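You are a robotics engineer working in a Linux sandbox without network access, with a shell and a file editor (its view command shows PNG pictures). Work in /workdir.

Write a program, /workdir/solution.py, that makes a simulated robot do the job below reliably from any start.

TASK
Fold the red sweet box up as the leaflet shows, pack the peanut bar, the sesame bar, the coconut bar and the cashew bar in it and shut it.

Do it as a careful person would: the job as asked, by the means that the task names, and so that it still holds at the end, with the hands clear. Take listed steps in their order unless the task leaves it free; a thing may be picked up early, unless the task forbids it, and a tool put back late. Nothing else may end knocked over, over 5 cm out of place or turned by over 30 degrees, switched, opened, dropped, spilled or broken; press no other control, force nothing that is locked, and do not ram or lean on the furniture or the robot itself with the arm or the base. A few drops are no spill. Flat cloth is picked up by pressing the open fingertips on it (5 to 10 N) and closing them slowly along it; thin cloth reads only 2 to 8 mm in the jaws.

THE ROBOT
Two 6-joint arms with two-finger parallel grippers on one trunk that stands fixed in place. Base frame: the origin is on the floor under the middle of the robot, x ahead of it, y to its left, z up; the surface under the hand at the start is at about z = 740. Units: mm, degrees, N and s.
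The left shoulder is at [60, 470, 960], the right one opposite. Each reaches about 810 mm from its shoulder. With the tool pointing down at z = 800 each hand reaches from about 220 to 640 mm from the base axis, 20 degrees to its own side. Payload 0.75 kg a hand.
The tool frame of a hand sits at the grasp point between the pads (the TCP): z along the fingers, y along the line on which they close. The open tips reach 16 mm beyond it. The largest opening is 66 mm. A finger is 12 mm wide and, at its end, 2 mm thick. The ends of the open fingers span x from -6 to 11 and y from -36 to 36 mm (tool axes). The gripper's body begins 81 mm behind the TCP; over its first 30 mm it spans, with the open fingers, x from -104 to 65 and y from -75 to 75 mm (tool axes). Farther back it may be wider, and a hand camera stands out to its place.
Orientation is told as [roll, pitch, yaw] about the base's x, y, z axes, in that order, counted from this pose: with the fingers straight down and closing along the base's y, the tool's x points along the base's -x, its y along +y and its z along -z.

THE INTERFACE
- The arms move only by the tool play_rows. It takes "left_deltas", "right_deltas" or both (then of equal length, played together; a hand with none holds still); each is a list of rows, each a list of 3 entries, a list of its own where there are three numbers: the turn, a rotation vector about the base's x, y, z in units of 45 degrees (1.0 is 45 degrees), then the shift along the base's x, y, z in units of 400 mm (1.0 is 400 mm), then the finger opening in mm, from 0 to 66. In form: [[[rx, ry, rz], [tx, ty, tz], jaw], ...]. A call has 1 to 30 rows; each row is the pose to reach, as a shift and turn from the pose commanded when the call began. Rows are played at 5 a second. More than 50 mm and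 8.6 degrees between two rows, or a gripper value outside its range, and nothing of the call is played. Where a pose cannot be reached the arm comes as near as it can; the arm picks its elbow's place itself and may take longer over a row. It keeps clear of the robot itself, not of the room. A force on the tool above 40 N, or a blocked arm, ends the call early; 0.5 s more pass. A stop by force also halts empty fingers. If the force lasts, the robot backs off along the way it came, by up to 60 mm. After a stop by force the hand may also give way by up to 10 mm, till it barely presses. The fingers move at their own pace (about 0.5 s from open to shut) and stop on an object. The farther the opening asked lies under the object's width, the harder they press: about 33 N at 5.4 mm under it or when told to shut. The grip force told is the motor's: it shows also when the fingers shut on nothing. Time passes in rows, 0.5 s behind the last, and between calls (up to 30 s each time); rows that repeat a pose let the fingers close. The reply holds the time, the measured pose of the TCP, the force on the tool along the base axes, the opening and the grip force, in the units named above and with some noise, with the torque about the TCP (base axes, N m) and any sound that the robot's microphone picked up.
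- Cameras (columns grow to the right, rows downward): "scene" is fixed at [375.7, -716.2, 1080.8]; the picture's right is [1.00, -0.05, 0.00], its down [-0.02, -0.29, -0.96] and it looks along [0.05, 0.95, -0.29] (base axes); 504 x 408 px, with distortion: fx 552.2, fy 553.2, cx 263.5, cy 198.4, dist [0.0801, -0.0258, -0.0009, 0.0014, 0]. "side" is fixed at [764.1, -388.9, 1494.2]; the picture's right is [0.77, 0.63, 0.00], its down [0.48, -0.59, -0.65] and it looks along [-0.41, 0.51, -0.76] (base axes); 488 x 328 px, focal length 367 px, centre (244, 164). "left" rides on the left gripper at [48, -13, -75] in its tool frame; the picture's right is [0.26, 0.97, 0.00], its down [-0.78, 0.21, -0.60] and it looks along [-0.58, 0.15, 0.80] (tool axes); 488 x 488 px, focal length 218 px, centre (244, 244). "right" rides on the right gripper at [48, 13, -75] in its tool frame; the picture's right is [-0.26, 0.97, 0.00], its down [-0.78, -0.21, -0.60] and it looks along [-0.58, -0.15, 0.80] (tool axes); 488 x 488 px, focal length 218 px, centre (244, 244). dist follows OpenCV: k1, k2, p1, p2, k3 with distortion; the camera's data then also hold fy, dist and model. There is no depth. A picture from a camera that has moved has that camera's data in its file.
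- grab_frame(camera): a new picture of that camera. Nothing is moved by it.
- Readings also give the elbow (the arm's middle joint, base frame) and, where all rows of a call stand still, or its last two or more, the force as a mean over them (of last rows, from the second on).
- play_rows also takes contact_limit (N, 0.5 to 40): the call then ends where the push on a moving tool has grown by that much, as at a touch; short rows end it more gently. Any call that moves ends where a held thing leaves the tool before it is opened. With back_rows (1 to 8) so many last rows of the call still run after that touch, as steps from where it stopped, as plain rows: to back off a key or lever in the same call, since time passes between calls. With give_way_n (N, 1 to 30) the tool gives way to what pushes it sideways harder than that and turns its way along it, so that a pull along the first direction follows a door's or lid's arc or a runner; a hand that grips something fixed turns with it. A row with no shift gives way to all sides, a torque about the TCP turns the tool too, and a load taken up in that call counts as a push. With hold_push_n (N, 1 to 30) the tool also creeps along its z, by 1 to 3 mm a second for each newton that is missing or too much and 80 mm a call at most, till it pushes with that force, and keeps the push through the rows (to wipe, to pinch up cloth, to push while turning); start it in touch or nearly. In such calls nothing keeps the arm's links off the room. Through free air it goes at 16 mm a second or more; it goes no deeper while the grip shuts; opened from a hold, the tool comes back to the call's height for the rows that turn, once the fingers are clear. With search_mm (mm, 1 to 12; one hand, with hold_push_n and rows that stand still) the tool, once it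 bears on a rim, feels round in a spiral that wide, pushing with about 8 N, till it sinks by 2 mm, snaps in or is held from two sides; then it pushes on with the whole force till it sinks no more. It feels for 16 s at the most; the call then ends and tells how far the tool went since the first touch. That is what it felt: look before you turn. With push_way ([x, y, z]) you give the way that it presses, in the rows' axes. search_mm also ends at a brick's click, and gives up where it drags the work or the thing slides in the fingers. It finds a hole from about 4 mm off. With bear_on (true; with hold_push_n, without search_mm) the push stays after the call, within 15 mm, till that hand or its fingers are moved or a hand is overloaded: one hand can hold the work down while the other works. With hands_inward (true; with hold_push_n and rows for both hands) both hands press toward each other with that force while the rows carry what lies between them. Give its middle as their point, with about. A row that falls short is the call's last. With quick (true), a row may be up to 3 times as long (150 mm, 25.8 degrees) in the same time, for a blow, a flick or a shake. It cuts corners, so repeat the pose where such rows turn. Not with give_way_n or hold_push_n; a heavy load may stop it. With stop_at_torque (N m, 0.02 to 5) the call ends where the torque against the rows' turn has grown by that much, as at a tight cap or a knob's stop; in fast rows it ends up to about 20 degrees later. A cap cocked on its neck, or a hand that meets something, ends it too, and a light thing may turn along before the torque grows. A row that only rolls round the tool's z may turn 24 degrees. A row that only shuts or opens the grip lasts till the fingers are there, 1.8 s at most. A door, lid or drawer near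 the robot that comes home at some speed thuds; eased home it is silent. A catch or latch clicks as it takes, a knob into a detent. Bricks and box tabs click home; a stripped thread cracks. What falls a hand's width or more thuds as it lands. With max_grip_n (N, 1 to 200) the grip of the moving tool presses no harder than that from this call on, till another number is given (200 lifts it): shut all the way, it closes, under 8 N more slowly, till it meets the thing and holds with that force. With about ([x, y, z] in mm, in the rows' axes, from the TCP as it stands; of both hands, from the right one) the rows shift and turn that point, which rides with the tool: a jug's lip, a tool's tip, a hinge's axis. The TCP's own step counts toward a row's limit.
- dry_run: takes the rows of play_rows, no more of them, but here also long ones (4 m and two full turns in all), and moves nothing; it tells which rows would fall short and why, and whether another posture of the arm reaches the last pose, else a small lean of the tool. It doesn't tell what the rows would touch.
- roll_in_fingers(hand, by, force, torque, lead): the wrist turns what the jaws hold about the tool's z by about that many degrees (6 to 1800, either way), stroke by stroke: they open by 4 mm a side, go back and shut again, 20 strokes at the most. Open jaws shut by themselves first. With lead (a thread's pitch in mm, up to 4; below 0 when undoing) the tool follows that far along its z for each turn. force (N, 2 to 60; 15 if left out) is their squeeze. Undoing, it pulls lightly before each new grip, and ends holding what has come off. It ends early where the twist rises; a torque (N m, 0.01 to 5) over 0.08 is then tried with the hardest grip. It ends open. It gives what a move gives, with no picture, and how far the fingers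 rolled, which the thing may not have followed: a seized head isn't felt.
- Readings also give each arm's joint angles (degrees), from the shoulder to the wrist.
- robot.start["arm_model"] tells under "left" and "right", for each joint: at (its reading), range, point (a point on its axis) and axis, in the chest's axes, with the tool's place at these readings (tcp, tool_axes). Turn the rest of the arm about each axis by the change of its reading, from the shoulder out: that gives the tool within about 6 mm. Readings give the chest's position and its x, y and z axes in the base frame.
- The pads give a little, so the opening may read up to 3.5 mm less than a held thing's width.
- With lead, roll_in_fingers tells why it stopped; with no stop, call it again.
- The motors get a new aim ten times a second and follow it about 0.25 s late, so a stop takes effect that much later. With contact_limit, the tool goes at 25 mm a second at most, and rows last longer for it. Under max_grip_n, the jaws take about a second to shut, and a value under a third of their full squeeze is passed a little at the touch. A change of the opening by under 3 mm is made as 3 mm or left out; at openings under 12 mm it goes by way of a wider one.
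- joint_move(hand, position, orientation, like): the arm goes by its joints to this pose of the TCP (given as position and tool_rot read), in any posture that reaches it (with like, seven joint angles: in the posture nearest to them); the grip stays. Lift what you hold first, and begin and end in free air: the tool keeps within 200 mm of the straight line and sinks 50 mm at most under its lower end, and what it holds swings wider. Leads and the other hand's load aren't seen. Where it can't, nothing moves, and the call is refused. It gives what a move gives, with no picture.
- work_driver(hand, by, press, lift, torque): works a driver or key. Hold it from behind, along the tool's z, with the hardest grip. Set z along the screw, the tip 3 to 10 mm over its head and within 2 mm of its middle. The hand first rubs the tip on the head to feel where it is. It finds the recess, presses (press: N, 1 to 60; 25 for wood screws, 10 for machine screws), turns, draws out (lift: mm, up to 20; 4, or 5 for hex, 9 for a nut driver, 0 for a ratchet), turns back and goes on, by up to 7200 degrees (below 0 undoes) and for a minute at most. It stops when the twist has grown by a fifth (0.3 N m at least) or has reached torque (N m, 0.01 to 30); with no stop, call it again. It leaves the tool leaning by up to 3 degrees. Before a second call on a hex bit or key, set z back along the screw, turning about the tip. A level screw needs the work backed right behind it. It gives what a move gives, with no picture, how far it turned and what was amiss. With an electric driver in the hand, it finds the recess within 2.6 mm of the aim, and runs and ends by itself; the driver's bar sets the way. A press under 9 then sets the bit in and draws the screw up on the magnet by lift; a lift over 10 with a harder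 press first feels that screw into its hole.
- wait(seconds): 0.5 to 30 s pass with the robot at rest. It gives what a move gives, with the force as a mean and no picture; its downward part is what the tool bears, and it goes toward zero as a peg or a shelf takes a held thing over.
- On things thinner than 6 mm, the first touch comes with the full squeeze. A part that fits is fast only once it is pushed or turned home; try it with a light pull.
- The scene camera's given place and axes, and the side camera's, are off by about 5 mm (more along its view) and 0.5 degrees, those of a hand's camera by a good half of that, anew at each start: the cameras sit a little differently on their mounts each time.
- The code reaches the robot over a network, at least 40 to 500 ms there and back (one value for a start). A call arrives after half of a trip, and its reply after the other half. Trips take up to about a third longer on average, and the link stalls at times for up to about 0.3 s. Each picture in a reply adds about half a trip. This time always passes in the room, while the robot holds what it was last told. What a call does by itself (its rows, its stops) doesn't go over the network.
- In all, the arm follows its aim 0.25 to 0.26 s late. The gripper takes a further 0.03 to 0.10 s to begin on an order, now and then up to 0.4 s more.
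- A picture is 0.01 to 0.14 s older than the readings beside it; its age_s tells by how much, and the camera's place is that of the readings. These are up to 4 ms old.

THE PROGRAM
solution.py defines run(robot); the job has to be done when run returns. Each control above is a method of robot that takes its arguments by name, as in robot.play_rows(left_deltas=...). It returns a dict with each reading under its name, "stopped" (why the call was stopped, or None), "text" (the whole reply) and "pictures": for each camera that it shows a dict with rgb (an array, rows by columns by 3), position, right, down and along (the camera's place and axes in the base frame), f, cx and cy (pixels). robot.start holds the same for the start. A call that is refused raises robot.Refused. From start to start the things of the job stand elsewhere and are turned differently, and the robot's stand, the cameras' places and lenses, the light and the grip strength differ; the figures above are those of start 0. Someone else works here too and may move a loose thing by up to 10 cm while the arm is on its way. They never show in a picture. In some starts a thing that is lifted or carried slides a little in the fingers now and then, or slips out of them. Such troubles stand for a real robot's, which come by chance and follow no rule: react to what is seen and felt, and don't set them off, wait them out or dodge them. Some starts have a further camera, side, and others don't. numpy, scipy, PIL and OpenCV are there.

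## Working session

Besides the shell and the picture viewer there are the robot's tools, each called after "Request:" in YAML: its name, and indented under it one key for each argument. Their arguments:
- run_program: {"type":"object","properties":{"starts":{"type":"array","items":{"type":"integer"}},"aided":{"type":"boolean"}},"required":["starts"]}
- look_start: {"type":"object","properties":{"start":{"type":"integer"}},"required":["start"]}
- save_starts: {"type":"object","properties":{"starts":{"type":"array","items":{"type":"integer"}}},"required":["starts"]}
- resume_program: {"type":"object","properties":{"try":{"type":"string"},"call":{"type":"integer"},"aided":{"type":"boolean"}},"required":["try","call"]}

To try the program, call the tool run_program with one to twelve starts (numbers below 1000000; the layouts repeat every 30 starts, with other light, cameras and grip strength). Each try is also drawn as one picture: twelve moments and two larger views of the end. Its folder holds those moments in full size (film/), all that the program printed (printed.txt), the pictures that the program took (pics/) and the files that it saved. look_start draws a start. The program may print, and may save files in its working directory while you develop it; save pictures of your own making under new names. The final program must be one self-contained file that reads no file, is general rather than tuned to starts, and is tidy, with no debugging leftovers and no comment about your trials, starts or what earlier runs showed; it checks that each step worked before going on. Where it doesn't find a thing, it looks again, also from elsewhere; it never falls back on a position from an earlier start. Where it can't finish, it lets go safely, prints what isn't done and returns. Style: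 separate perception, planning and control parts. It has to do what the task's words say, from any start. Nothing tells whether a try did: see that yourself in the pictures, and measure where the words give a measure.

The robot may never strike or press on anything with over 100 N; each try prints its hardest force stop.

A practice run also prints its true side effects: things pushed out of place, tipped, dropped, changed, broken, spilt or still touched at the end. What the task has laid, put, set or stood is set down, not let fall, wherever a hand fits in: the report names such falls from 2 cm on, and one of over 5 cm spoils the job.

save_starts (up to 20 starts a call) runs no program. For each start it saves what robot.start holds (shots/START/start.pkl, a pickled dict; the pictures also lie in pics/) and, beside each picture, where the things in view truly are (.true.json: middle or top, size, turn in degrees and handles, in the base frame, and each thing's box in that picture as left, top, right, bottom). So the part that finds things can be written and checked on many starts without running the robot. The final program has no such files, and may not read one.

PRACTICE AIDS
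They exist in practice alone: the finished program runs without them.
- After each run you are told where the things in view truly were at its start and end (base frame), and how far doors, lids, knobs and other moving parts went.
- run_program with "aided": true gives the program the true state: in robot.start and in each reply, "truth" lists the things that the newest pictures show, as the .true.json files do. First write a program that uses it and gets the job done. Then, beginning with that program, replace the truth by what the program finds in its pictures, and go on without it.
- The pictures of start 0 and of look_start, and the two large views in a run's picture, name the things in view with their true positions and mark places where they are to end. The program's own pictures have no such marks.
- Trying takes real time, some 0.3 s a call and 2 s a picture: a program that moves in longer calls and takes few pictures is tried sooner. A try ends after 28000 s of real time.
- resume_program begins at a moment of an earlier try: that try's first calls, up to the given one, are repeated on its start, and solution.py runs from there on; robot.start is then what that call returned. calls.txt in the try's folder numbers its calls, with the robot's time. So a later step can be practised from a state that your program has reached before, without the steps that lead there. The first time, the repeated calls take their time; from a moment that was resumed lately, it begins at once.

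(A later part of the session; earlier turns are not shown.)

```bash
cd /workdir && cat src/30_control.py src/40_planning.py
```

```text
# ======================================================================= control

class Pose:
    """A true pose of a hand: where its point (tool frame) is, its axes, its opening and its push."""

    def __init__(self, at, R, jaw=0.0, point=TIP, push=(0, 0, 0)):
        self.at, self.R, self.jaw, self.point, self.push = vec(*at), R, float(jaw), point, vec(*push)

    @property
    def tcp(self):
        return self.at - self.R @ self.point

    def but(self, **changes):
        return Pose(**{**vars(self), **changes})

    def shifted(self, shift):
        return self.but(at=self.at + shift)

    def turned(self, pivot, rotvec):
        return self.but(at=pivot + turn(rotvec) @ (self.at - pivot), R=turn(rotvec) @ self.R)

    def backed(self, distance):
        return self.but(at=self.at - distance * self.R[:, 2], push=(0, 0, 0))

    def flipped(self):
        """The same place of the fingers with the hand turned half round."""
        return self.but(R=self.R @ np.diag([-1, -1, 1]), point=self.point * vec(-1, -1, 1) + vec(2 * TIP_X, 0, 0))

    def outline(self):
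        return hand_points(self.jaw) @ self.R.T + self.tcp

    def toward(self, other, share):
        start = self.tcp + self.R @ other.point
        return Pose(start + (other.at - start) * share, turn(turn_of(other.R @ self.R.T) * share) @ self.R,
                    self.jaw + (other.jaw - self.jaw) * share, other.point,
                    self.push + (other.push - self.push) * share)


class Arm:
    """What is known of one arm: its readings, its command, and how the joints trail that command."""

    FRICTION = vec(0.17, 0.73, 0.42, 0.22, 0.27, 0.2)
    STIFFNESS = vec(70, 240, 250, 85, 250, 20) * 1000 * DEG ** 2

    def __init__(self, hand, chain, reply):
        self.hand, self.chain = hand, chain
        self.read(reply)
        self.jaw = min(66.0, self.gap)
        self.trail = np.c_[np.zeros(6), self.FRICTION]
        self.trail_cov = np.tile(np.diag([0.3, 0.05]) ** 2, (6, 1, 1))
        self.trail[:, 0] = self.sag()
        self.lean = np.zeros(6)
        self.resync()

    def read(self, reply):
        hand = self.hand
        if hand + "_position" in reply:
            rough = np.array(reply[hand + "_joint angles"])[[0, 1, 3, 4, 5, 6]]
            pose = vec(*reply[hand + "_position"]), attitude(*reply[hand + "_tool_rot"])
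            self.q = self.chain.solve(*pose, rough)[0]
            self.gap, self.grip = reply[hand + "_finger_gap"], reply[hand + "_gripper_force"]
            self.force = vec(*reply[hand + "_force"])

    def sag(self):
        p, R = self.chain.pose(self.q)
        return self.chain.solve(p + 6 * UP, R, self.q)[0] - self.q

    def give(self, point):
        """The mm by which this point of the hand yields to a newton, as a matrix."""
        J = self.chain.jacobian(self.q, point)[:3]
        return J / self.STIFFNESS @ J.T

    def resync(self):
        """The command is unknown after a call that ended early: start anew from the readings."""
        self.command = self.chain.pose(self.q + self.trail[:, 0])
        self.trail_cov[:, 0, 0] += 0.5 ** 2
        self.goal = None

    def learn(self, wanted, travelled):
        """Correct each joint's sag and friction by how far it ended from the wanted angle."""
        for j in range(6):
            self.trail_cov[j, 0, 0] += 0.03 ** 2 + (0.002 * min(travelled, 150)) ** 2
            h = vec(1, self.lean[j])
            gain = self.trail_cov[j] @ h / (h @ self.trail_cov[j] @ h + 0.07 ** 2)
            self.trail[j] += gain * (wanted[j] - self.q[j])
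            self.trail_cov[j] -= np.outer(gain, h @ self.trail_cov[j])
        self.trail[:, 1] = np.clip(self.trail[:, 1], 0.5 * self.FRICTION, 1.5 * self.FRICTION)


class Rig:
    """Moves the hands through true poses and takes pictures."""

    def __init__(self, robot):
        start = robot.start
        self.robot, self.reply = robot, start
        chains = {h: Chain(start["arm_model"][h], start["chest position"], start["chest axes"]) for h in HANDS}
        self.world = World(chains)
        self.arms = {h: Arm(h, chains[h], start) for h in HANDS}
        self.cameras = list(start["pictures"])
        self.sounds, self.stop, self.holds = [], None, {}

    def view(self, name, picture=None):
        view = View(name, picture or self.robot.grab_frame(camera=name)["pictures"][name])
        if name in HANDS:
            arm, (offset, axes) = self.arms[name], camera_mount(name)
            R = view.told_R @ axes.T
            view.q, view.gap = arm.chain.solve(view.told_eye - R @ offset, R, arm.q)[0], arm.gap
        self.world.place(view)
        return view

    def pose(self, hand, point=TIP):
        """Where the hand truly is."""
        arm = self.arms[hand]
        p, R = self.world.tool(hand, arm.q)
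        return Pose(p + R @ point, R, arm.jaw, point)

    def goal(self, hand):
        """Where the hand was last told to be."""
        return self.arms[hand].goal or self.pose(hand)

    def bulk(self, hand):
        """Points on a hand and, with a margin, around its forearm."""
        elbow, _, wrist = self.world.chains[hand].frames(self.arms[hand].q)[2][2:5]
        return np.vstack([self.goal(hand).outline(), *(p + 60 * BALL for p in np.linspace(elbow, wrist, 9))])

    def move(self, paths, step=30.0, swing=7.0, free=True, within=None, **options):
        """Take hands through their waypoints together.

        free: the hands end touching nothing; within: then mend the last pose till it is that near (mm).
        """
        paths = {h: [w] if isinstance(w, Pose) else list(w) for h, w in paths.items()}
        self.holds = {h: pose for h, pose in self.holds.items() if h not in paths}
        self._press_again()
        done = self._play(self._interpolate(paths, step, swing), free, options)
        self.holds.update({h: w[-1] for h, w in paths.items() if done and w[-1].push.any()})
        for _ in range(3 if within and done else 0):
            off = {h: w[-1] for h, w in paths.items()
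                   if np.linalg.norm(self.pose(h, w[-1].point).at - w[-1].at) > within}
            if not off:
                break
            for hand in off:
                self.arms[hand].goal = None
            if not self._play({h: [w] for h, w in off.items()}, True, options):
                return False
        return done

    def _interpolate(self, paths, step, swing):
        now, rows = {h: self.goal(h) for h in paths}, {h: [] for h in paths}
        for k in range(max(map(len, paths.values()))):
            then = {h: w[min(k, len(w) - 1)] for h, w in paths.items()}
            n = max(max(np.linalg.norm(then[h].tcp - now[h].tcp) / step,
                        np.linalg.norm(turn_of(then[h].R @ now[h].R.T)) / swing,
                        np.linalg.norm(then[h].push - now[h].push) / 3) for h in paths)
            n = max(1, int(np.ceil(n - 0.05)))
            for h in paths:
                rows[h] += [now[h].toward(then[h], (i + 1) / n) for i in range(n)]
            now = then
        return rows

    def _commands(self, hand, poses, free):
        """Commanded poses that lead the joints by their friction; also the last wanted readings."""
        arm, commands = self.arms[hand], []
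        q = arm.q if arm.goal is None else self.world.joints(hand, arm.goal.tcp, arm.goal.R, arm.q)[0]
        anchor = q.copy()
        for pose in poses:
            q, miss = self.world.joints(hand, pose.tcp, pose.R, q)
            if miss > 3:
                raise Trouble(f"the {hand} hand cannot reach {np.round(pose.at)}")
            moved = np.abs(q - anchor) > 0.04
            arm.lean[moved], anchor[moved] = np.sign(q - anchor)[moved], q[moved]
            load = pose.push @ arm.chain.jacobian(q, pose.at)[:3] / arm.STIFFNESS
            commands.append((*arm.chain.pose(q + load + arm.trail[:, 0] + arm.trail[:, 1] * arm.lean), pose.jaw))
        if free:
            commands += [commands[-1]] * 2 + [(*arm.chain.pose(q + arm.trail[:, 0]), poses[-1].jaw)]
        return commands, q

    def _within_row_limits(self, commands):
        last, rows = {h: self.arms[h].command for h in commands}, {h: [] for h in commands}
        for row in zip(*commands.values()):
            steps = {h: (p - last[h][0], turn_of(R @ last[h][1].T), jaw) for h, (p, R, jaw) in zip(commands, row)}
            n = 1 + int(max(max(np.linalg.norm(shift) / 48, np.linalg.norm(spin) / 8.4)
                            for shift, spin, _ in steps.values()))
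            for hand, (shift, spin, jaw) in steps.items():
                p, R = last[hand][:2]
                rows[hand] += [(p + shift * k / n, turn(spin * k / n) @ R, jaw) for k in range(1, n + 1)]
                last[hand] = rows[hand][-1]
        return rows

    def _play(self, rows, free, options):
        commands, wanted, before = {}, {}, {h: self.pose(h).at for h in rows}
        for hand, poses in rows.items():
            if self.arms[hand].goal is None:
                self.arms[hand].lean[:] = 0
            commands[hand], wanted[hand] = self._commands(hand, poses, free)
        commands = self._within_row_limits(commands)
        while any(commands.values()):
            deltas = {}
            for hand, chunk in commands.items():
                arm = self.arms[hand]
                p0, R0 = arm.command
                deltas[hand + "_deltas"] = [[(turn_of(R @ R0.T) / 45).tolist(), ((p - p0) / 400).tolist(), jaw]
                                            for p, R, jaw in chunk[:30]]
                *arm.command, arm.jaw = chunk[:30][-1]
                commands[hand] = chunk[30:]
            if not self.call(self.robot.play_rows, **deltas, **options):
                self.stop = self.reply["stopped"] or "out of reach"
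                for hand in HANDS if self.reply["stopped"] else rows:
                    self.arms[hand].resync()
                return False
        for hand, poses in rows.items():
            arm = self.arms[hand]
            arm.goal = poses[-1]
            if free:
                arm.learn(wanted[hand], np.linalg.norm(self.pose(hand).at - before[hand]))
        return True

    def _press_again(self):
        """A stop slackens both arms, so a hand that was holding something has to press anew."""
        for _ in range(4):
            slack = {h: [pose] for h, pose in self.holds.items() if self.arms[h].goal is None}
            if slack:
                self._play(self._interpolate(slack, 10, 5), False, {})

    def call(self, control, **arguments):
        self.reply = control(**arguments)
        for arm in self.arms.values():
            arm.read(self.reply)
        self.sounds += [line for line in self.reply["text"].split("\n") if "sound" in line or "heard" in line]
        return not self.reply["stopped"] and "out of reach" not in self.reply["text"]


# ====================================================================== planning

def posture(world, hand, pose):
    """Joint readings for a pose with the wrist bent the usual way, or None if it is out of reach."""
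    offset = pose.tcp - 200 * pose.R[:, 2] - world.chains[hand].points[1]
    waist = -SIGN[hand] * np.arctan2(offset[1], offset[0]) / DEG
    for forearm in (0, 70, -70):
        for roll in (0, 120, -120):
            q, miss = world.joints(hand, pose.tcp, pose.R, vec(waist, 30, 85, forearm, 60, roll))
            if miss < 1 and q[4] > 5 and abs(q[3]) < 150:
                return q
    return None


def clearance(world, pose, others):
    """How near a hand in this pose comes to the table, the stand, the box and a cloud of other points."""
    points = pose.outline()
    stand = np.maximum(points[:, 0] - STAND_FRONT, points[:, 2] - STAND_TOP).min()
    return min(points[:, 2].min() - TABLE, stand, world.box.distances(points).min(),
               others.query(points, distance_upper_bound=60)[0].min() - 10)


def ease(world, hand, poses, others):
    """The least margin, in degrees or mm, that the joints and the gripper's body have along these poses."""
    q, least, (low, high) = posture(world, hand, poses[0]), np.inf, world.chains[hand].limits
    for pose in poses:
        if q is None:
            return -np.inf
        q, miss = world.joints(hand, pose.tcp, pose.R, q)
        body = GRIPPER @ pose.R.T + pose.tcp
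        least = min(least, (q - low).min() - 20 * miss, (high - q).min(), q[4] - 10, body[:, 2].min() - TABLE,
                    np.maximum(body[:, 0] - STAND_FRONT, body[:, 2] - STAND_TOP).min(),
                    others.query(body, distance_upper_bound=60)[0].min())
    return least


def apart(pose, other):
    return cKDTree(pose.outline()).query(other.outline())[0].min()


def route(world, hand, start, end, others):
    """Waypoints that keep clear of everything: up as far as needed, across by the joints, and down."""
    others, best = cKDTree(others), (-np.inf, None)
    needed = min(14, clearance(world, start, others) - 2, clearance(world, end, others) - 2)
    for height, aside in ((0, 0), (70, 0), (110, 0), (110, 90), (160, 0), (160, 120), (230, 0), (230, 150)):
        stops = [p.shifted(max(0, TABLE + height - p.at[2]) * UP) for p in (start, end)]
        if aside:
            stops.insert(1, stops[0].toward(stops[1], 0.5).shifted(vec(0, SIGN[hand] * aside, 0)))
        joints = [posture(world, hand, p) for p in stops]
        if any(q is None for q in joints):
            continue
        if aside:
            joints[1][5] = (joints[0][5] + joints[2][5]) / 2
        way = [stops[0]]
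        for a, b in zip(joints, joints[1:]):
            for q in np.linspace(a, b, 2 + int(np.max(np.abs(b - a) * vec(2, 2, 2, 1, 1, 1)) / 13))[1:]:
                p, R = world.tool(hand, q)
                way.append(Pose(p + R @ end.point, R, end.jaw, end.point))
        checked = way + [start.toward(way[0], 0.5), end.toward(way[-1], 0.5)]
        room = min(clearance(world, p, others) for p in checked)
        if room >= needed:
            return way + [end]
        if room > best[0]:
            best = room, way + [end]
    if best[0] < 0:
        raise Trouble(f"the {hand} hand finds no free way to {np.round(end.at)}")
    return best[1]


def on_panel(box, panel, u, v, w, R, **details):
    """A pose that rides on a panel; its place and axes are given as the blank lies flat."""
    return Pose(box.at(u, v, w, panel), box.axes[INDEX[panel]] @ R, **details)


def pad(side, jaw):
    """The inner corner of the fingertip on this side (+1 or -1) of the tool's y."""
    return vec(TIP_X, side * jaw / 2, TIP_Z)


def angles(start, end, step=8.0):
    return np.linspace(start, end, 2 + int(abs(end - start) / step))[1:]


def tool_axes(y, z, like):
    """Tool axes with the fingers along z and closing along y, of the two the one nearer to like."""
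    y = y * np.sign(y @ like)
    return np.column_stack([np.cross(y, z), y, z])


def scooping(box, hand, panel, edge, outward, angle, depth, force):
    """An open hand leaning outward whose lower fingertip lies under the panel, so deep past its edge."""
    box = box.folded({panel: angle})
    slope = max(angle, 45)
    R = tool_axes(unit(outward - UP), unit(-outward - UP), vec(0, 1, 0))
    at = box.at(*edge, 0, panel) - depth * (outward * cosd(slope) + UP * sind(slope))
    return Pose(at, R, 66, pad(np.sign(R[:, 1] @ outward), 66), force * box.axes[INDEX[panel]][:, 2])


def straddling(box, fixed, moving, along, slant, like):
    """A hand with a fingertip on the outer face of each of two panels, given as (panel, u, v).

    The fingers point along the crease, turned by slant towards the open side of the fold.
    """
    a, b = box.at(*fixed[1:], 0, fixed[0]), box.at(*moving[1:], 0, moving[0])
    y = unit(b - a)
    into = np.cross(along, y)
    into *= np.sign(into @ (box.axes[INDEX[fixed[0]]][:, 2] + box.axes[INDEX[moving[0]]][:, 2]
                            + 0.05 * ((a + b) / 2 - box.pivots[INDEX[moving[0]]])))
    R = tool_axes(y, along * cosd(slant) + into * sind(slant), like)
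    gap = np.linalg.norm(b - a)
    corner = vec(np.interp(slant, (0, 20, 70, 90), (10, 5, 5, 0)) * np.sign(R[:, 0] @ into), 0, 0)
    return Pose(b, R, gap, pad(np.sign(R[:, 1] @ y), gap) + corner)
```

```bash
cd /workdir && cat src/50_skills.py dev/dbg.py
```

```text
# ======================================================================== skills

SETTLE = 7.0


class Skills:
    """Single actions of the hands on the box."""

    def __init__(self, rig):
        self.rig, self.world = rig, rig.world

    @property
    def box(self):
        return self.world.box

    def note(self, tag):
        pass

    def dwell(self, seconds=SETTLE):
        self.rig.call(self.rig.robot.wait, seconds=seconds)

    def go(self, hand, pose, back=30.0, within=1.0, via=None):
        """Through free air to a pose; the last stretch is along the fingers, or from a shift via."""
        rig, other = self.rig, OTHER[hand]
        if other not in rig.holds and not rig.goal(other).jaw < 1 and apart(rig.goal(other), pose) < 45:
            self.rest(other)
        near = pose.backed(back) if via is None else pose.shifted(via)
        way = route(self.world, hand, rig.goal(hand), near, rig.bulk(other))
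        last = near.toward(pose, max(0.0, 1 - 8 / (np.linalg.norm(near.at - pose.at) + 1e-6)))
        if not rig.move({hand: way + [last, pose]}, step=40, swing=8, within=within):
            raise Trouble(f"the {hand} hand was stopped on its way")

    def handy(self, hand, grip, *span):
        """grip(value) gives poses over a span of values; returns it with the hand the easier way round."""
        other = self.rig.goal(OTHER[hand])
        others = cKDTree(other.outline() + 1000 * UP * (not other.push.any()))
        return max(grip, lambda *values, **details: grip(*values, **details).flipped(),
                   key=lambda g: ease(self.world, hand, [g(a) for a in np.linspace(*span, 7)], others))

    def rest(self, hand):
        s = SIGN[hand]
        self.go(hand, Pose((350, s * 200, TABLE + 150), leaning(30, s * 90), 66), back=0, within=None)

    def leave(self, hand, jaw=None, back=30.0):
        """Stop pushing, open if asked, and draw back along the fingers."""
        here = self.rig.goal(hand).but(push=(0, 0, 0))
        here = here.but(jaw=here.jaw if jaw is None else jaw)
        self.rig.move({hand: [here] * (0 if jaw is None else 3) + [here.backed(back)]}, step=15)

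    def press(self, hand, u, v, toward=None, tilt=35.0, force=18.0):
        """Hold the card down on the table with the shut fingertips."""
        toward = SIGN[hand] * 90 if toward is None else toward
        touch = Pose(self.box.at(u, v, CARD + 1), leaning(tilt, toward))
        self.go(hand, touch.shifted(6 * UP), within=2)
        self.rig.move({hand: [touch, touch.but(push=-force * UP)]}, step=4, free=False)

    def unpress(self, hand, away=60 * UP):
        here = self.rig.goal(hand).but(push=(0, 0, 0))
        self.rig.move({hand: [here.shifted(shift) for shift in (4 * UP, 14 * UP, away)]}, step=20)

    def pinch(self, hand, grip, opening=26.0):
        self.go(hand, grip.but(jaw=opening), back=35)
        self.rig.move({hand: [grip] * 3}, free=False)

    def follow(self, hand, poses, step=6.0):
        for _ in range(8):
            if self.rig.move({hand: poses}, step=step, swing=5, free=False):
                return
            if "left the tool" not in self.rig.stop:
                break
            poses = poses[-1:]
        raise Trouble(f"the {hand} hand was stopped: {self.rig.stop}")

    def drive(self, hand, poses, ways, force, most=15.0):
        """Follow poses against creases; where the hand lags along these ways, add to the force it is given."""
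        rig, last, ways = self.rig, poses[-1], np.atleast_2d(ways)
        for _ in range(4):
            self.follow(hand, [p.but(push=p.push + force) for p in poses], step=4)
            lag = ways @ (last.at - rig.pose(hand, last.point).at)
            force, poses = force + 0.9 * np.linalg.solve(ways @ rig.arms[hand].give(last.at) @ ways.T, lag) @ ways, [last]
            force = force * min(1, most / (np.linalg.norm(force) + 1e-6))
            if np.linalg.norm(lag) < 2:
                break
        return force

    def break_edges(self):
        """Press the blank between its side edges and roll both sides a little way off the table."""
        def grips(reach, angle, tilt, force):
            box, poses = self.box, {}
            for hand, s in SIGN.items():
                inward = vec(0, -s * cosd(angle), -sind(angle))
                lift = vec(0, -s * sind(angle), cosd(angle)) * min(3, angle / 4) * (force > 0)
                poses[hand] = Pose(box.at(0, s * 101.5, 0.8) - box.R @ inward * reach, box.R @ leaning(tilt, s * 90),
                                   66, pad(s, 66), box.R @ (inward * force + lift))
            return poses

        def through(*stages, **options):
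            poses = [grips(*stage) for stage in stages]
            return self.rig.move({hand: [p[hand] for p in poses] for hand in HANDS}, **options)

        for hand, pose in grips(50, 0, 8, 0).items():
            self.go(hand, pose.shifted(8 * UP))
        self.look(HANDS)
        through((44, 0, 4, 0), step=3, within=0.6)
        through((41, 0, 2, 0), (41, 0, 0, 14), step=4, free=False)
        self.note("squeezed")
        through((41, 8, -4, 14), (41, 16, -7, 14), (41, 25, -10, 13), step=3, free=False)
        self.note("lifted")
        self.dwell()
        self.note("held")
        through((43, 22, -8, 0), (62, 20, 5, 0), step=6)

    def scoop(self, hand, panel, edge, outward, depths, to, force):
        """Put one fingertip under a raised edge and push the panel round its crease."""
        box = self.box
        poses = [scooping(box, hand, panel, edge, outward, a, np.interp(a, *depths), force * np.sqrt(a / to))
                 for a in [box[panel], *angles(box[panel], to)]]
        under = poses[0].but(push=(0, 0, 0))
        under = under.shifted(-min(4, under.at[2] - TABLE - 4) * UP)
        self.go(hand, under.shifted(outward * (depths[1][0] + 6)), back=20)
        self.follow(hand, [under] + poses, step=4)
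        self.note("top")
        self.dwell()
        self.note("held")
        self.rig.move({hand: [p.but(push=(0, 0, 0)) for p in poses[:len(poses) // 3:-1]]}, step=12, free=False)
        self.leave(hand, back=40)

    def double_over(self, hand, grip, start, to):
        """Fold a panel onto its neighbour between the two fingertips; grip(angle) gives the pose."""
        self.go(hand, grip(start - 20).but(push=(0, 0, 0)), back=35)
        for a in np.arange(start, to, 30):
            self.follow(hand, [grip(b) for b in angles(a, min(to, a + 30))])
            self.note(f"at {min(to, a + 30):.0f}")
        self.dwell()
        self.note("held")

    def carry(self, hand, wall, x, y, yaw):
        """Take the box by a side wall and slide it to another place on the table."""
        box, s = self.box, SIGN[wall]

        def grip(box):
            return on_panel(box, wall + " side", 0, s * 124, CARD / 2, leaning(90, s * 90))

        self.pinch(hand, grip(box))
        start, end = box.state, box.state.copy()
        end[[0, 1, 5]] = x, y, yaw
        self.follow(hand, [grip(Box(state)).shifted(2 * UP) for state in np.linspace(start, end, 12)[1:]], step=15)
        self.leave(hand, jaw=30, back=40)
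        for name, value, spread in (("x", x, 6), ("y", y, 6), ("yaw", yaw, 3)):
            self.world.expect(name, value, spread)

    def pitch(self, hand, wall, u, crease, by):
        """With the panel beyond this crease held down, tip the base up by a side wall."""
        box, s = self.box, SIGN[wall]
        grip = on_panel(box, wall + " side", u, s * 122, CARD / 2, leaning(90, s * 90))
        pivot, axis = box.pivots[INDEX[crease]], -box.hinges[INDEX[crease]]
        grip = grip.turned(grip.at, -axis * by / 2)
        self.pinch(hand, grip)
        poses = [grip.turned(pivot, axis * a).but(push=UP * 2 * a / by) for a in np.linspace(0, by, 6)]
        self.follow(hand, poses)
        self.note("tipped")
        self.dwell()
        self.unpress(OTHER[hand])
        self.follow(hand, poses[::-1])
        self.leave(hand, jaw=30, back=40)
import pickle,time,traceback
np.set_printoptions(precision=1,suppress=True,linewidth=220)
def log(*a): open('out.txt','a').write(' '.join(f'{x:.1f}' if isinstance(x,float) else str(x) for x in a)+'\n')
SHORT={'front wall':'front','wall top':'top','inner wall':'inner','back wall':'back','lid flap':'flap','left lid wing':'left wing','right lid wing':'right wing'}
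class Spy:
    """wraps robot: counts calls, keeps truth, logs odd lines"""
    def __init__(s,robot,n=0): s.r=robot; s.start=robot.start; s.Refused=robot.Refused; s.n=n; s.T={}; s.fresh=set(); s.note(robot.start); s.views=[]
    def note(s,r):
        s.fresh=set()
        for t in r.get('truth') or []:
            n=t['name'].replace('red sweet box','').strip(); n=SHORT.get(n,n) or 'box'; s.T[n]=t; s.fresh.add(n)
    def __getattr__(s,k):
        def f(**a):
            r=getattr(s.r,k)(**a); s.n+=1; s.note(r)
            ex=[l for l in r['text'].split('\n') if not l.startswith(('time_s','left_','right_','chest','left joints allow','right joints allow','taken','stops so far'))]
            if ex or r['stopped']: log('  !call',s.n,'stopped',r['stopped'],ex)
            return r
        return f
    def tr(s,only=None):
        t=' '.join(f"{''.join(w[0] for w in n.split()) if ' ' in n else n}:{s.T[n]['now']:.1f}" for n in PANELS if n in s.fresh and abs(s.T[n].get('now',0))>0.5 and (only is None or n in only))
        if 'box' in s.fresh: b=s.T['box']; t+=f" box{np.int32(b['centre'])} y{wrap(b['yaw']+90):.0f}"+(f" TILT{b['tilt']}" if b['tilt'] else '')
        return t
def show(rig,tag='',hands=HANDS):
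    s=''
    for h in hands:
        g=rig.goal(h); p=rig.pose(h,g.point); s+=f" {h[0]}{rig.world.box.local(p.at)} e{(p.at-g.at)@rig.world.box.R} f{np.int32(rig.arms[h].force@rig.world.box.R)} g{rig.arms[h].gap:.0f}"
    log(rig.robot.n,tag,s,rig.robot.tr())
def checkpoint(rig,name):
    pickle.dump((rig.robot.n,{k:v for k,v in rig.__dict__.items() if k not in('robot','reply','world','arms','holds')},rig.world.x,rig.world.cov,{h:dict(a.__dict__,chain=a.chain.__dict__,goal=a.goal and a.goal.__dict__) for h,a in rig.arms.items()}),open(name+'.ck','wb'))
    log('CHECKPOINT',name,rig.robot.n)
def restore(robot,data):
    n,d,x,cov,arms=pickle.loads(data); rig=Rig.__new__(Rig); rig.__dict__.update(d); rig.holds={}; rig.robot=Spy(robot,n); rig.reply=robot.start; rig.arms={}
    for h,a in arms.items():
        A=Arm.__new__(Arm); A.__dict__.update(a); A.chain=Chain.__new__(Chain); A.chain.__dict__.update(a['chain']); A.goal=a['goal'] and Pose(**a['goal']); rig.arms[h]=A
    rig.holds={h:a.goal for h,a in rig.arms.items() if a.goal and a.goal.push.any()}
    rig.world=World({h:a.chain for h,a in rig.arms.items()}); rig.world.x=x; rig.world.cov=cov
    return rig
_view=Rig.view
def _logged_view(rig,name,picture=None):
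    v=_view(rig,name,picture); r=rig.robot
    pickle.dump(dict(name=name,pic=dict(rgb=v.rgb,position=v.told_eye,right=v.told_R[:,0],down=v.told_R[:,1],along=v.told_R[:,2],f=v.focal[0],fy=v.focal[1],cx=v.centre[0]+.5,cy=v.centre[1]+.5,dist=v.dist),q=v.q,gap=v.gap,x=rig.world.x,cov=rig.world.cov,T={n:r.T[n] for n in r.fresh},n=r.n,qs={h:(a.q,a.gap) for h,a in rig.arms.items()},chains={h:a.chain.__dict__ for h,a in rig.arms.items()}),open('views.pkl','ab'))
    return v
Rig.view=_logged_view
def calibrate(rig):
    W=rig.world; vs=[rig.view(n,p) for n,p in rig.robot.start['pictures'].items()]
    x,y,yaw=find_blank(vs)
    for n,val,sp in (('x',x,15),('y',y,15),('yaw',yaw,4)): W.expect(n,val,sp)
    W.absorb([v for v in vs if v.name not in HANDS],(10,6,3))
    W.absorb([v for v in vs if v.name in HANDS],(24,16,10,6,3,3),fingers=True)
    c=W.box.p
    for (dx,dy,z),(r,p,y) in (((-20,150,870),(40,0,0)),((-30,130,830),(20,-15,-35)),((-20,150,800),(45,10,25))):
        rig.move({h:Pose((c[0]+dx,c[1]+s*dy,z),attitude(-s*r,p,s*y),66) for h,s in SIGN.items()})
        log('cal',W.absorb([rig.view(h) for h in HANDS],(12,8,5,3,3),fingers=True),W.box.state[:6]); show(rig)
_call=Rig.call
def _logged_call(rig,control,**a):
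    ok=_call(rig,control,**a); rec={'n':rig.robot.n,'ok':ok,'stopped':rig.reply['stopped']}
    for h,A in rig.arms.items():
        if h+'_torque' in rig.reply:
            rec[h]=dict(q=A.q,cmd=A.chain.solve(*A.command,A.q)[0],w=np.r_[rig.reply[h+'_force'],rig.reply[h+'_torque']],J=A.chain.jacobian(A.q),lean=A.lean.copy(),trail=A.trail.copy(),moved=h+'_deltas' in a)
    pickle.dump(rec,open('states.pkl','ab')); return ok
Rig.call=_logged_call
_play=Rig._play
def _checked_play(rig,rows,free,options):
    W=rig.world; B=W.box; msg=''
    for h,ps in rows.items():
        q=rig.arms[h].q; worst={}; q4=999; o=OTHER[h]
        for k,p in enumerate(ps):
            q,miss=W.joints(h,p.tcp,p.R,q); q4=min(q4,abs(q[4])); P=p.outline()
            if k%2 and k!=len(ps)-1: continue
            d={'stand':np.maximum(P[:,0]-STAND_FRONT,P[:,2]-STAND_TOP).min()-10,'table':P[-len(GRIPPER):,2].min()-TABLE-22,'hand':cKDTree((rows[o][k] if o in rows else rig.goal(o)).outline()).query(P,distance_upper_bound=80)[0].min()-25,'leaflet':(605+0.55*(P[:,2]-TABLE)-P[:,0]).min()-5}
            if free and k>2: d.update({n:x+1.4 for n,x in zip(PANELS,B.distances(P))})
            for n,x in d.items(): worst[n]=min(worst.get(n,1e9),x)
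            worst['limit']=min(worst.get('limit',1e9),np.minimum(q-W.chains[h].limits[0],W.chains[h].limits[1]-q).min()-6)
        bad={n:round(float(x)) for n,x in worst.items() if x<0}
        if q4<15: bad['q4']=round(q4)
        if bad: msg+=f' {h} {bad}'
    if msg: log('   ? call',rig.robot.n+1,msg)
    return _play(rig,rows,free,options)
Rig._play=_checked_play
def _note(S,tag): show(S.rig,str(tag),[h for h in HANDS if not (S.rig.goal(h).push[2]<-15 and S.rig.goal(h).jaw==0)])
Skills.note=_note
def _look(S,cams=('side',),expect={}):
    rig=S.rig; W=rig.world
    for n,a in expect.items(): W.expect(n,a,1)
    if type(rig.robot.r).__name__=='Fake': return
    vs=[]; seen=set()
    for c in cams: vs.append(rig.view(c)); seen|=rig.robot.fresh
    rig.robot.fresh=seen
    for n in PANELS:
        if n!='base' and n in seen: W.expect(n,rig.robot.T[n]['now'],0.3)
        elif n in expect: log('   not seen:',n); W.expect(n,None,6)
    for n,sp in (('x',4),('y',4),('yaw',1.5)): W.expect(n,None,sp)
    g=W.absorb(vs,(14,8,5,3,3)); log(rig.robot.n,'look',cams,g,W.box.state[[0,1,5]],rig.robot.tr())
Skills.look=_look
def snap(rig,*cams):
    if type(rig.robot.r).__name__!='Fake':
        for c in cams: rig.view(c)
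```

```bash
cd /workdir && cat dev/x30.py; echo -------; cat dev/x22.py; echo ------; cat dev/x28.py
```

```text
ALL=('right','side','scene')
def back_up(S):
    rig=S.rig; h='right'; o='left'; box=S.box; U=box.R[:,0]
    def wall(box): return Pose(box.at(-59.2,0,22),box.R@leaning(0,180,90))
    S.pinch(o,wall(box),30); end=box.state.copy(); end[[0,1,5]]=398,0,-83
    S.follow(o,[wall(Box(end))],step=15)
    for n,v in zip(('x','y','yaw'),end[[0,1,5]]): S.world.expect(n,v,3)
    S.look(('right','scene')); box=S.box; hold=wall(box); U=box.R[:,0]
    S.follow(o,[hold.turned(box.at(-64,0,0),-box.R[:,1]*a).but(push=-2*UP) for a in (3,6.5)])
    def grip(k,l,pull=0,lag=0):
        p=on_panel(box.folded({'back':k,'lid':l,'flap':-lag}),'flap',231,-35,1.5,leaning(90,0,90)); return p.but(push=-pull*p.R[:,2])
    def under(k,l,depth,tilt,jaw=44):
        R=box.R@leaning(tilt,0,90); return Pose(box.folded({'back':k,'lid':l}).at(251.2,-35,0,'flap')+depth*R[:,2],R,jaw,pad(-np.sign(R[2,1]),jaw))
    a=Pose(box.at(240,-35,6),box.R@leaning(44,0,90),66); a=a.but(point=pad(-np.sign(a.R[2,1]),66))
    S.go(h,a.shifted(26*U),back=20); S.follow(h,[a,a.shifted(10*UP)],step=8)
    S.leave(o,jaw=30,back=45); S.press(o,10,45,box.yaw+180,tilt=27,force=22)
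    S.follow(h,[under(9,7,16,48,56),under(16,10,19,54),under(23,13,20,54)],step=8)
    S.follow(h,[under(23,13,20,54,j) for j in (30,18,8)]+[grip(23,13)]*3); S.note('pinched')
    for k,l,T,lag in ((38,16,6,6),(54,19,8,12),(72,20,8,16),(86,19,7,18)):
        S.follow(h,[grip(k,l,T,lag)],step=12); snap(rig,'side'); S.note(f'{k},{l}')
    S.dwell(); S.follow(h,[grip(70,14,0,8),grip(50,9)],step=15); S.leave(h,jaw=30,back=40); S.look(ALL,{'back':49,'lid':9})
def wing(S,side,to=118):
    rig=S.rig; h='right'; s=SIGN[side]; n=side+' wing'; box=S.box
    R=leaning(90,s*10,s*10+90)
    def grip(a): return on_panel(box.folded({n:a}),n,190,s*120,1.5,R)
    grip=S.handy(h,grip,0,to); S.pinch(h,grip(0)); S.note('pinched'); S.follow(h,[grip(a) for a in angles(0,to)]); S.dwell(); snap(rig,'side',h); S.note('held')
    S.follow(h,[grip(a) for a in angles(to,to*.6)]); S.leave(h,jaw=20,back=45); S.look(ALL,{n:69})
def wing_v(S,side,to=154,r=25):
    rig=S.rig; h='right'; s=SIGN[side]; n=side+' wing'; box=S.box
    def grip(a):
        B=box.folded({n:a}); return straddling(B,('lid',183,s*(97.1-r)),(n,183,s*(97.1+r)),-B.axes[INDEX['lid']][:,0],0,B.axes[INDEX['lid']][:,2])
    grip=S.handy(h,grip,box[n],to); V=box.R[:,1]; F=-s*3*V
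    S.go(h,grip(box[n]-20),back=35)
    for a in (100,125,142,to):
        F=S.drive(h,[grip(a)],V,F,most=12); snap(rig,'side'); S.note(f'{a} F{F@V:.1f}')
    S.dwell(); rig.move({h:[grip(120),grip(85)]},step=8,free=False); S.leave(h,jaw=56,back=45); S.look(ALL,{n:90})
def hold_front(S,h,force=20,v=25):
    box=S.box; p=Pose(box.at(-59,v,45),box.R@leaning(38,180,90))
    S.go(h,p.shifted(6*UP),within=2); S.rig.move({h:[p,p.but(push=-force*UP)]},step=4,free=False)
def flap(S,to=100):
    rig=S.rig; h='right'; S.unpress('left'); hold_front(S,'left'); box=S.box; k0=box['back']
    def grip(a): return on_panel(box.folded({'back':k0-7*min(1,a/to),'flap':a}),'flap',229,-30,1.5,leaning(90,0,90))
    S.pinch(h,grip(0)); S.follow(h,[grip(a) for a in angles(0,to)],step=10); S.dwell(); snap(rig,'side',h); S.note('held')
    S.follow(h,[grip(a) for a in angles(to,to*.56)],step=10); S.leave(h,jaw=26,back=40); S.look(ALL,{'flap':56,'back':43,'lid':9})
def bar_at(rig,name):
    if type(rig.robot.r).__name__=='Fake': return {'cashew':(554,-292,40),'coconut':(255,-311,60),'peanut':(338,253,-105),'sesame':(494,212,89)}[name]
    snap(rig,'scene'); t=rig.robot.T[name+' bar']; return t['centre'][0]-2.5,t['centre'][1],t['yaw']
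def move_bar(S,h,name,to,floor=TABLE,opening=52,grab=9):
    rig=S.rig; x,y,yaw=bar_at(rig,name); far=cKDTree([[0,0,9999]])
    def at(x,y,yaw,lean,z=TABLE): return Pose((x,y,z+grab),leaning(lean,yaw,yaw),opening)
    def worth(ab):
        e=min(ease(S.world,h,[p],far) for p in ab)
        return -999 if e<0 else min(e,25)-0.03*abs(posture(S.world,h,ab[0])-posture(S.world,h,ab[1]))[5]-20*(1+ab[0].R[2,2])
    a,b=max(((at(x,y,yaw+i,t),at(to[0],to[1],to[2]+j,t,floor)) for i in (0,180) for j in (0,180) for t in (0,12,-12,22,-22)),key=worth)
    S.go(h,a,back=50); rig.move({h:[a.but(jaw=0)]*7},free=False,max_grip_n=5)
    S.follow(h,[a.but(jaw=0).shifted(62*UP)],step=25); b=b.but(jaw=0)
    S.go(h,b.shifted(3*UP),via=56*UP); S.follow(h,[b.but(push=-3*UP)],step=3); S.note('down')
    rig.move({h:[b.but(jaw=40)]*3+[b.but(jaw=40).shifted(70*UP)]},step=20,max_grip_n=200); log(name,S.box.local(vec(*bar_at(rig,name)[:2],TABLE)))
def pack(S):
    S.unpress('left'); S.look(ALL)
    for h,name,v in (('left','sesame',62),('left','peanut',21.5),('right','coconut',-62),('right','cashew',-20.5)):
        p=S.box.at(1.6,v); move_bar(S,h,name,(p[0],p[1],S.box.yaw),TABLE+3)
def crease_lid(S,to=66):
    rig=S.rig; h='right'; S.rest(h); hold_front(S,'left'); S.look(ALL); box=S.box; k0,l0=box['back'],box['lid']
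    def tip(k,l,s=85): return Pose(box.folded({'back':k,'lid':l}).at(103.4+s,-20,-1.5,'lid'),box.R@leaning(np.interp(k+l,(40,90,160),(76,50,20)),0,0))
    a=tip(k0,l0); S.go(h,a.shifted(-8*box.axes[INDEX['lid']][:,2]),back=40)
    for k,l in ((60,14),(80,25),(88,40),(88,55),(88,to)):
        S.follow(h,[tip(k,l)],step=12); snap(rig,'side'); S.note(f'{k},{l}')
    S.dwell(); rig.move({h:[tip(75,52),tip(55,38),tip(45,30)]},step=15,free=False); S.leave(h,back=40); S.look(ALL,{'back':50,'lid':36})
def experiment(rig):
    S=Skills(rig)
    if CK is None: S.look((),{'left side':88,'right side':88,'front':90,'top':85,'inner':95,'back':45,'lid':5,'left wing':70,'right wing':78,**{a+b:85 for a in HANDS for b in (' front ear',' back ear')}}); S.press('left',10,45,S.box.yaw+180,tilt=27)
    for side in HANDS: log(side); wing_v(S,side)
    checkpoint(rig,'wings'); flap(S); checkpoint(rig,'flap'); pack(S); checkpoint(rig,'packed'); crease_lid(S); checkpoint(rig,'lid')
-------
def sides(S,to=134):
    rig=S.rig
    S.break_edges(); S.look(HANDS+('side',),{'left side':14,'right side':14})
    for h,s in SIGN.items():
        S.rest(h); S.press(OTHER[h],0,-s*10,tilt=30)
        S.scoop(h,h+' side',(0,s*142.7),S.box.R@vec(0,s,0),((14,45,80),(6,7,11)),to,7.5)
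        S.look((h,'side'),{h+' side':82}); S.unpress(OTHER[h])
def ears(S):
    rig=S.rig
    for h,s in SIGN.items():
        S.rest(h); S.press(OTHER[h],0,-s*32,tilt=33)
        for e,n,to in ((-1,' front ear',136),(1,' back ear',136)):
            box=S.box; R=leaning(90,s*90)@turn((0,0,180*(e<0)))
            def grip(a): return on_panel(box.folded({h+n:a}),h+n,e*(59.2+32),s*123,1.5,R,push=UP*1.5*sind(a))
            S.pinch(h,grip(0))
            S.follow(h,[grip(a) for a in angles(0,to)]); S.dwell(); S.note('held')
            S.follow(h,[grip(a) for a in angles(to,to*.6)]); S.leave(h,jaw=24,back=40)
            S.look((h,),{h+n:to*.6})
        S.unpress(OTHER[h])
def crease(S,h):
    rig=S.rig; o=OTHER[h]; toward=S.box.yaw+180
    S.press(o,88,0,toward+180,tilt=38,force=20)
    box=S.box; f0=box['front']; U=box.R[:,0]
    def state(f,b): return box.folded({'front':f,'top':0,'inner':b})
    def grip(f,b,**k): return on_panel(state(f,b),'inner',-121,0,1.5,leaning(90,180,90),**k)
    R=grip(47,0).R; side=-np.sign(R[2,1])
    def under(f,depth,jaw=30): return Pose(state(f,0).at(-148.5,0,0,'inner')+depth*R[:,2],R,jaw,pad(side,jaw))
    a=under(f0,10); a=a.shifted(-min(4,a.at[2]-TABLE-4)*UP)
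    S.go(h,a.shifted(-16*U),back=20)
    S.follow(h,[a,under(f0+3,13),under(35,22),under(47,27.5)],step=5)
    S.follow(h,[under(47,27.5,j) for j in (20,10,3)]+[grip(47,0)]*3); snap(rig,h); S.note('pinched')
    for f,b,dn,out in ((25,25,5,4),(4,48,9,5),(2,80,11,4),(2,124,11,3)):
        S.follow(h,[grip(f,b,push=-UP*dn-U*out)],step=5); snap(rig,h); S.note(f'{f},{b}')
    S.dwell(); S.note('held')
    S.follow(h,[grip(f,b,push=p) for f,b,p in ((20,100,-4*UP),(48,76,4*U-2*UP))],step=5)
    S.dwell(4); S.note('held')
    S.follow(h,[grip(26,72)]); S.leave(h,jaw=30,back=45); S.look((h,'side'),{'front':22,'top':3,'inner':70})
    S.unpress(o)
def fronthand(box,at,tilt,jaw,push=(0,0,0)):
    R=box.R@leaning(tilt,180,90); return Pose(at,R,jaw,pad(-np.sign(R[:,1]@box.R[:,0]),jaw),push)
def front_up(S,h):
    rig=S.rig; o=OTHER[h]; toward=S.box.yaw+180
    S.press(o,5,0,toward+180,tilt=35,force=22)
    box=S.box; U=box.R[:,0]
    def under(f,r): return fronthand(box,box.folded({'front':f}).at(-103.7+r,0,0,'front'),45,66,-UP*max(0,f-45)/12)
    a=under(box['front'],8).shifted(-3*UP)
    S.go(h,a.shifted(-18*U),back=20); S.follow(h,[a],step=5); F=3*U
    for f in (45,60,75,87):
        F=S.drive(h,[under(f,10)],U,F+U); S.note(f'f{f} F{F@U:.1f}')
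    S.dwell(); S.note('held'); snap(rig,'side','scene',h,o)
    rig.move({h:[under(70,10),under(45,10).shifted(-5*U)]},step=8,free=False); S.leave(h,back=40)
    S.look((h,'side'),{'front':53}); S.unpress(o)
def roll(S,h,rn=14,rf=20,fe=86):
    rig=S.rig; o=OTHER[h]; toward=S.box.yaw+180
    S.press(o,46,0,toward+180,tilt=38,force=22)
    box=S.box; f0=box['front']; b0=box['top']+box['inner']; U=box.R[:,0]
    def state(f,b,top=None):
        top=top or np.interp(b,(b0,max(b0+1,110),180),(box['top'],box['top']+8,68)); return box.folded({'front':f,'top':top,'inner':b-top})
    def under(f,tilt): return fronthand(box,state(f,b0).at(-103.7+rn,0,0,'front'),tilt,66,-UP*2)
    def grip(b,more=0,top=None):
        B=state(np.interp(b,(130,175),(fe,90)),b,top); N=B.at(-103.7+rn,0,0,'front'); d=(B.at(-110.4-rf,0,0,'inner')-N)@box.R
        return fronthand(box,N,max(0 if top is None else -7,np.arctan2(d[2],d[0])/DEG+more),np.linalg.norm(d))
    a=under(f0,46); S.go(h,a.shifted(-8*U),back=20); S.follow(h,[a],step=4); F=2*U
    for f,t in ((65,48),(78,53),(fe,57)):
        F=S.drive(h,[under(f,t)],U,F+U); S.note(f'f{f} F{F@U:.1f}')
    F=F-2*UP; S.follow(h,[grip(b0,4).but(push=F)]*3); S.note('gap')
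    for b,du,dw in ((b0+8,-1,-1),(92,-1,-1),(104,-1,-1),(116,0,-1),(130,0,-1),(145,1,0),(160,1,1),(170,1,1),(179.5,0,1)):
        F=S.drive(h,[grip(b)]*2,[U,UP] if b<125 else U,F+du*U+dw*UP); S.note(f'{b:.0f} F{F@box.R}')
        if b in (130,170): snap(rig,'side',o)
    g=rig.goal(h); S.follow(h,[g.but(jaw=0)]*4); snap(rig,'side',o); S.note('shut'); checkpoint(rig,'shut')
    S.follow(h,[grip(180,top=90).but(jaw=0,push=F-8*UP)]); S.dwell(3); snap(rig,'side',o); S.note('held')
    S.leave(h,jaw=40,back=50); S.look((h,'side','scene')); S.unpress(OTHER[h])
def experiment(rig):
    S=Skills(rig); h='left'; o='right'
    if CK is None: S.look((),{'left side':86,'right side':86,**{a+b:80 for a in HANDS for b in (' front ear',' back ear')}})
    S.press(h,-88,0,S.box.yaw+180); S.pitch(o,o,25,'front',33); S.look(HANDS+('side',),{'front':16}); checkpoint(rig,'pitched')
    crease(S,h); checkpoint(rig,'creased')
    if S.box['inner']<45: return
    front_up(S,h); checkpoint(rig,'frontup')
    roll(S,h); checkpoint(rig,'rolled')
------
def sides(S,to=134):
    rig=S.rig
    S.break_edges(); S.look(HANDS+('side',),{'left side':14,'right side':14})
    for h,s in SIGN.items():
        S.rest(h); S.press(OTHER[h],0,-s*10,tilt=30)
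        S.scoop(h,h+' side',(0,s*142.7),S.box.R@vec(0,s,0),((14,45,80),(6,7,11)),to,7.5)
        S.look((h,'side'),{h+' side':82}); S.unpress(OTHER[h])
def ears(S):
    rig=S.rig
    for h,s in SIGN.items():
        S.rest(h); S.press(OTHER[h],0,-s*32,tilt=33)
        for e,n,to in ((-1,' front ear',136),(1,' back ear',136)):
            box=S.box; R=leaning(90,s*90)@turn((0,0,180*(e<0)))
            def grip(a): return on_panel(box.folded({h+n:a}),h+n,e*(59.2+32),s*123,1.5,R,push=UP*1.5*sind(a))
            S.pinch(h,grip(0))
            S.follow(h,[grip(a) for a in angles(0,to)]); S.dwell(); S.note('held')
            S.follow(h,[grip(a) for a in angles(to,to*.6)]); S.leave(h,jaw=24,back=40)
            S.look((h,),{h+n:to*.6})
        S.unpress(OTHER[h])
def crease(S,h):
    rig=S.rig; o=OTHER[h]; toward=S.box.yaw+180
    S.press(o,88,0,toward+180,tilt=38,force=20)
    box=S.box; f0=box['front']; U=box.R[:,0]
    def state(f,b): return box.folded({'front':f,'top':0,'inner':b})
    def grip(f,b,**k): return on_panel(state(f,b),'inner',-121,0,1.5,leaning(90,180,90),**k)
    R=grip(47,0).R; side=-np.sign(R[2,1])
    def under(f,depth,jaw=30): return Pose(state(f,0).at(-148.5,0,0,'inner')+depth*R[:,2],R,jaw,pad(side,jaw))
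    a=under(f0,10); a=a.shifted(-min(4,a.at[2]-TABLE-4)*UP)
    S.go(h,a.shifted(-16*U),back=20)
    S.follow(h,[a,under(f0+3,13),under(35,22),under(47,27.5)],step=5)
    S.follow(h,[under(47,27.5,j) for j in (20,10,3)]+[grip(47,0)]*3); snap(rig,h); S.note('pinched')
    for f,b,dn,out in ((25,25,5,4),(4,48,9,5),(2,80,11,4),(2,124,11,3)):
        S.follow(h,[grip(f,b,push=-UP*dn-U*out)],step=5); snap(rig,h); S.note(f'{f},{b}')
    S.dwell(); S.note('held')
    S.follow(h,[grip(f,b,push=p) for f,b,p in ((20,100,-4*UP),(48,76,4*U-2*UP))],step=5)
    S.dwell(4); S.note('held')
    S.follow(h,[grip(26,72)]); S.leave(h,jaw=30,back=45); S.look((h,'side'),{'front':22,'top':3,'inner':70})
    S.unpress(o)
def fronthand(box,at,tilt,jaw,push=(0,0,0)):
    R=box.R@leaning(tilt,180,90); return Pose(at,R,jaw,pad(-np.sign(R[:,1]@box.R[:,0]),jaw),push)
def front_up(S,h):
    rig=S.rig; o=OTHER[h]; toward=S.box.yaw+180
    S.press(o,5,0,toward+180,tilt=35,force=22)
    box=S.box; U=box.R[:,0]
    def under(f,r): return fronthand(box,box.folded({'front':f}).at(-103.7+r,0,0,'front'),45,66,-UP*max(0,f-45)/12)
    a=under(box['front'],8).shifted(-3*UP)
    S.go(h,a.shifted(-18*U),back=20); S.follow(h,[a],step=5); F=3*U
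    for f in (45,60,75,87):
        F=S.drive(h,[under(f,10)],U,F+U); S.note(f'f{f} F{F@U:.1f}')
    S.dwell(); S.note('held'); snap(rig,'side','scene',h,o)
    rig.move({h:[under(70,10),under(45,10).shifted(-5*U)]},step=8,free=False); S.leave(h,back=40)
    S.look((h,'side'),{'front':53}); S.unpress(o)
def roll(S,h,rn=14,rf=20,fe=86,v=40):
    rig=S.rig; o=OTHER[h]; toward=S.box.yaw+180
    S.press(o,46,v-15,toward+180,tilt=38,force=22)
    box=S.box; f0=box['front']; b0=box['top']+box['inner']; U=box.R[:,0]
    def state(f,b):
        top=np.interp(b,(b0,max(b0+1,110),180),(box['top'],box['top']+8,68)); return box.folded({'front':f,'top':top,'inner':b-top})
    def under(f,tilt): return fronthand(box,state(f,b0).at(-103.7+rn,v,0,'front'),tilt,66,-UP*2)
    def grip(b,more=0):
        B=state(np.interp(b,(130,175),(fe,90)),b); e=np.interp(b,(110,160),(0,7)); N=B.at(-103.7+rn+e,v,0,'front'); d=(B.at(-110.4-rf-e,v,0,'inner')-N)@box.R
        return fronthand(box,N,max(0,np.arctan2(d[2],d[0])/DEG+more),np.linalg.norm(d))
    a=under(f0,46); S.go(h,a.shifted(-8*U),back=20); S.follow(h,[a],step=4); F=2*U
    for f,t in ((65,48),(78,53),(fe,57)):
        F=S.drive(h,[under(f,t)],U,F+U)
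    F=F-2*UP; S.follow(h,[grip(b0,4).but(push=F)]*3); S.note('gap')
    for b,du,dw in ((b0+8,-1,-1),(92,-1,-1),(104,-1,-1),(116,0,-1),(130,0,-1),(145,1,-1),(160,1,0),(170,1,0),(179.5,0,1)):
        F=S.drive(h,[grip(b)]*2,[U,UP],F+du*U+dw*UP)
        if b in (130,160): snap(rig,'side'); S.note(f'{b:.0f} F{F@box.R}')
    g=rig.goal(h); S.follow(h,[g.but(jaw=0)]*4); snap(rig,'side',o); S.note('shut'); checkpoint(rig,'shut')
def click(S,h):
    rig=S.rig; o=OTHER[h]
    g=rig.goal(h); g=g.but(at=rig.pose(h,g.point).at,jaw=0,push=-8*UP)
    S.follow(h,[g]); S.unpress(o); S.look((o,'side')); box=S.box
    p=Pose(box.at(-55.5,-58,48.5),box.R@leaning(28,-80,180))
    S.go(o,p.shifted(6*UP),via=box.R@vec(80,0,15)); rig.sounds=[]
    for F,G in ((4,8),(10,10),(16,14),(21,17),(25,20),(28,22)):
        heard=bool(rig.sounds)
        rig.move({o:[p.but(push=-F*UP)],h:[g.but(push=-G*UP)]},step=3,free=False); S.dwell(1.5)
        if heard: break
    snap(rig,'side'); show(rig,f'F{F}'); S.unpress(o,box.R@vec(90,0,25)); S.rest(o); S.leave(h,jaw=30,back=50); S.look((h,o,'side'),{'front':90,'top':85,'inner':95})
def back_up(S):
    rig=S.rig; h='right'; o='left'; box=S.box; U=box.R[:,0]
    hold=Pose(box.at(-59.2,0,22),box.R@leaning(0,180,90)); S.pinch(o,hold,30)
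    S.follow(o,[hold.turned(box.at(-64,0,0),-box.R[:,1]*a).but(push=-2*UP) for a in (3,6.5)]); snap(rig,'side',h); S.note('tilted')
    def grip(k,**kw): return on_panel(box.folded({'back':k}),'flap',230,0,1.5,leaning(90,0,90),**kw)
    def under(k,depth,tilt,jaw=44):
        R=box.R@leaning(tilt,0,90); return Pose(box.folded({'back':k}).at(251.2,0,0,'flap')+depth*R[:,2],R,jaw,pad(-np.sign(R[2,1]),jaw))
    a=Pose(box.at(240,0,6),box.R@leaning(44,0,90),66); a=a.but(point=pad(-np.sign(a.R[2,1]),66))
    S.go(h,a.shifted(26*U),back=20); S.follow(h,[a,a.shifted(10*UP)],step=8); snap(rig,'side',h); S.note('under')
    S.leave(o,jaw=30,back=45); S.press(o,20,0,box.yaw+180,tilt=28,force=20); snap(rig,'side',h); S.note('pressed')
    S.follow(h,[under(14,16,48,56),under(24,19,54),under(34,21,56)],step=8); snap(rig,'side',h); S.note('lifted')
    S.follow(h,[under(34,21,56,j) for j in (30,18,8)]+[grip(34)]*3); S.note('pinched')
    S.follow(h,[grip(k) for k in angles(34,88)],step=15); S.dwell(); snap(rig,'side'); S.note('held')
    S.follow(h,[grip(k) for k in angles(88,54)],step=15); S.leave(h,jaw=30,back=40); S.look((h,'side'),{'back':52})
def wing(S,side,to=118):
    rig=S.rig; h='right'; s=SIGN[side]; n=side+' wing'; box=S.box
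    R=leaning(90,s*10,s*10+90)
    def grip(a): return on_panel(box.folded({n:a}),n,190,s*120,1.5,R)
    grip=S.handy(h,grip,0,to); S.pinch(h,grip(0)); S.follow(h,[grip(a) for a in angles(0,to)]); S.dwell(); snap(rig,'side'); S.note('held')
    S.follow(h,[grip(a) for a in angles(to,to*.6)]); S.leave(h,jaw=20,back=45); S.look((h,'side'),{n:69})
def wing_v(S,side,to=143,r=21):
    rig=S.rig; h='right'; s=SIGN[side]; n=side+' wing'; box=S.box
    def grip(a):
        B=box.folded({n:a}); return straddling(B,('lid',185,s*(97.1-r)),(n,185,s*(97.1+r)),-B.axes[INDEX['lid']][:,0],SLANT,LIKE[side]*B.axes[INDEX['lid']][:,2])
    S.double_over(h,S.handy(h,grip,box[n],to),box[n],to); S.leave(h,jaw=50,back=45); S.look((h,'side'),{n:85})
def flap(S,to=108):
    rig=S.rig; h='right'; box=S.box; k0=box['back']
    def grip(a): return on_panel(box.folded({'back':k0-16*min(1,a/to),'flap':a}),'flap',231,-30,1.5,leaning(90,0,90))
    S.pinch(h,grip(0)); S.follow(h,[grip(a) for a in angles(0,to)],step=10); S.dwell(); snap(rig,'side'); S.note('held')
    S.follow(h,[grip(a) for a in angles(to,to*.58)],step=10); S.leave(h,jaw=26,back=40); S.look((h,'side'),{'flap':62,'back':43})
FLIP={'left':180,'right':0}; LIKE={'left':1,'right':1}; SLANT=0
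def experiment(rig):
    S=Skills(rig); h='left'; o='right'
    if CK is None: S.look((),{'left side':88,'right side':88,'front':53,'top':20,'inner':47,**{a+b:85 for a in HANDS for b in (' front ear',' back ear')}})
    if CK is None: roll(S,h)
    click(S,h); checkpoint(rig,'locked')
    if CK and S.box['front']<80: return
    back_up(S); checkpoint(rig,'back')
    for side in HANDS: log(side); wing(S,side); wing_v(S,side)
    checkpoint(rig,'wings')
```

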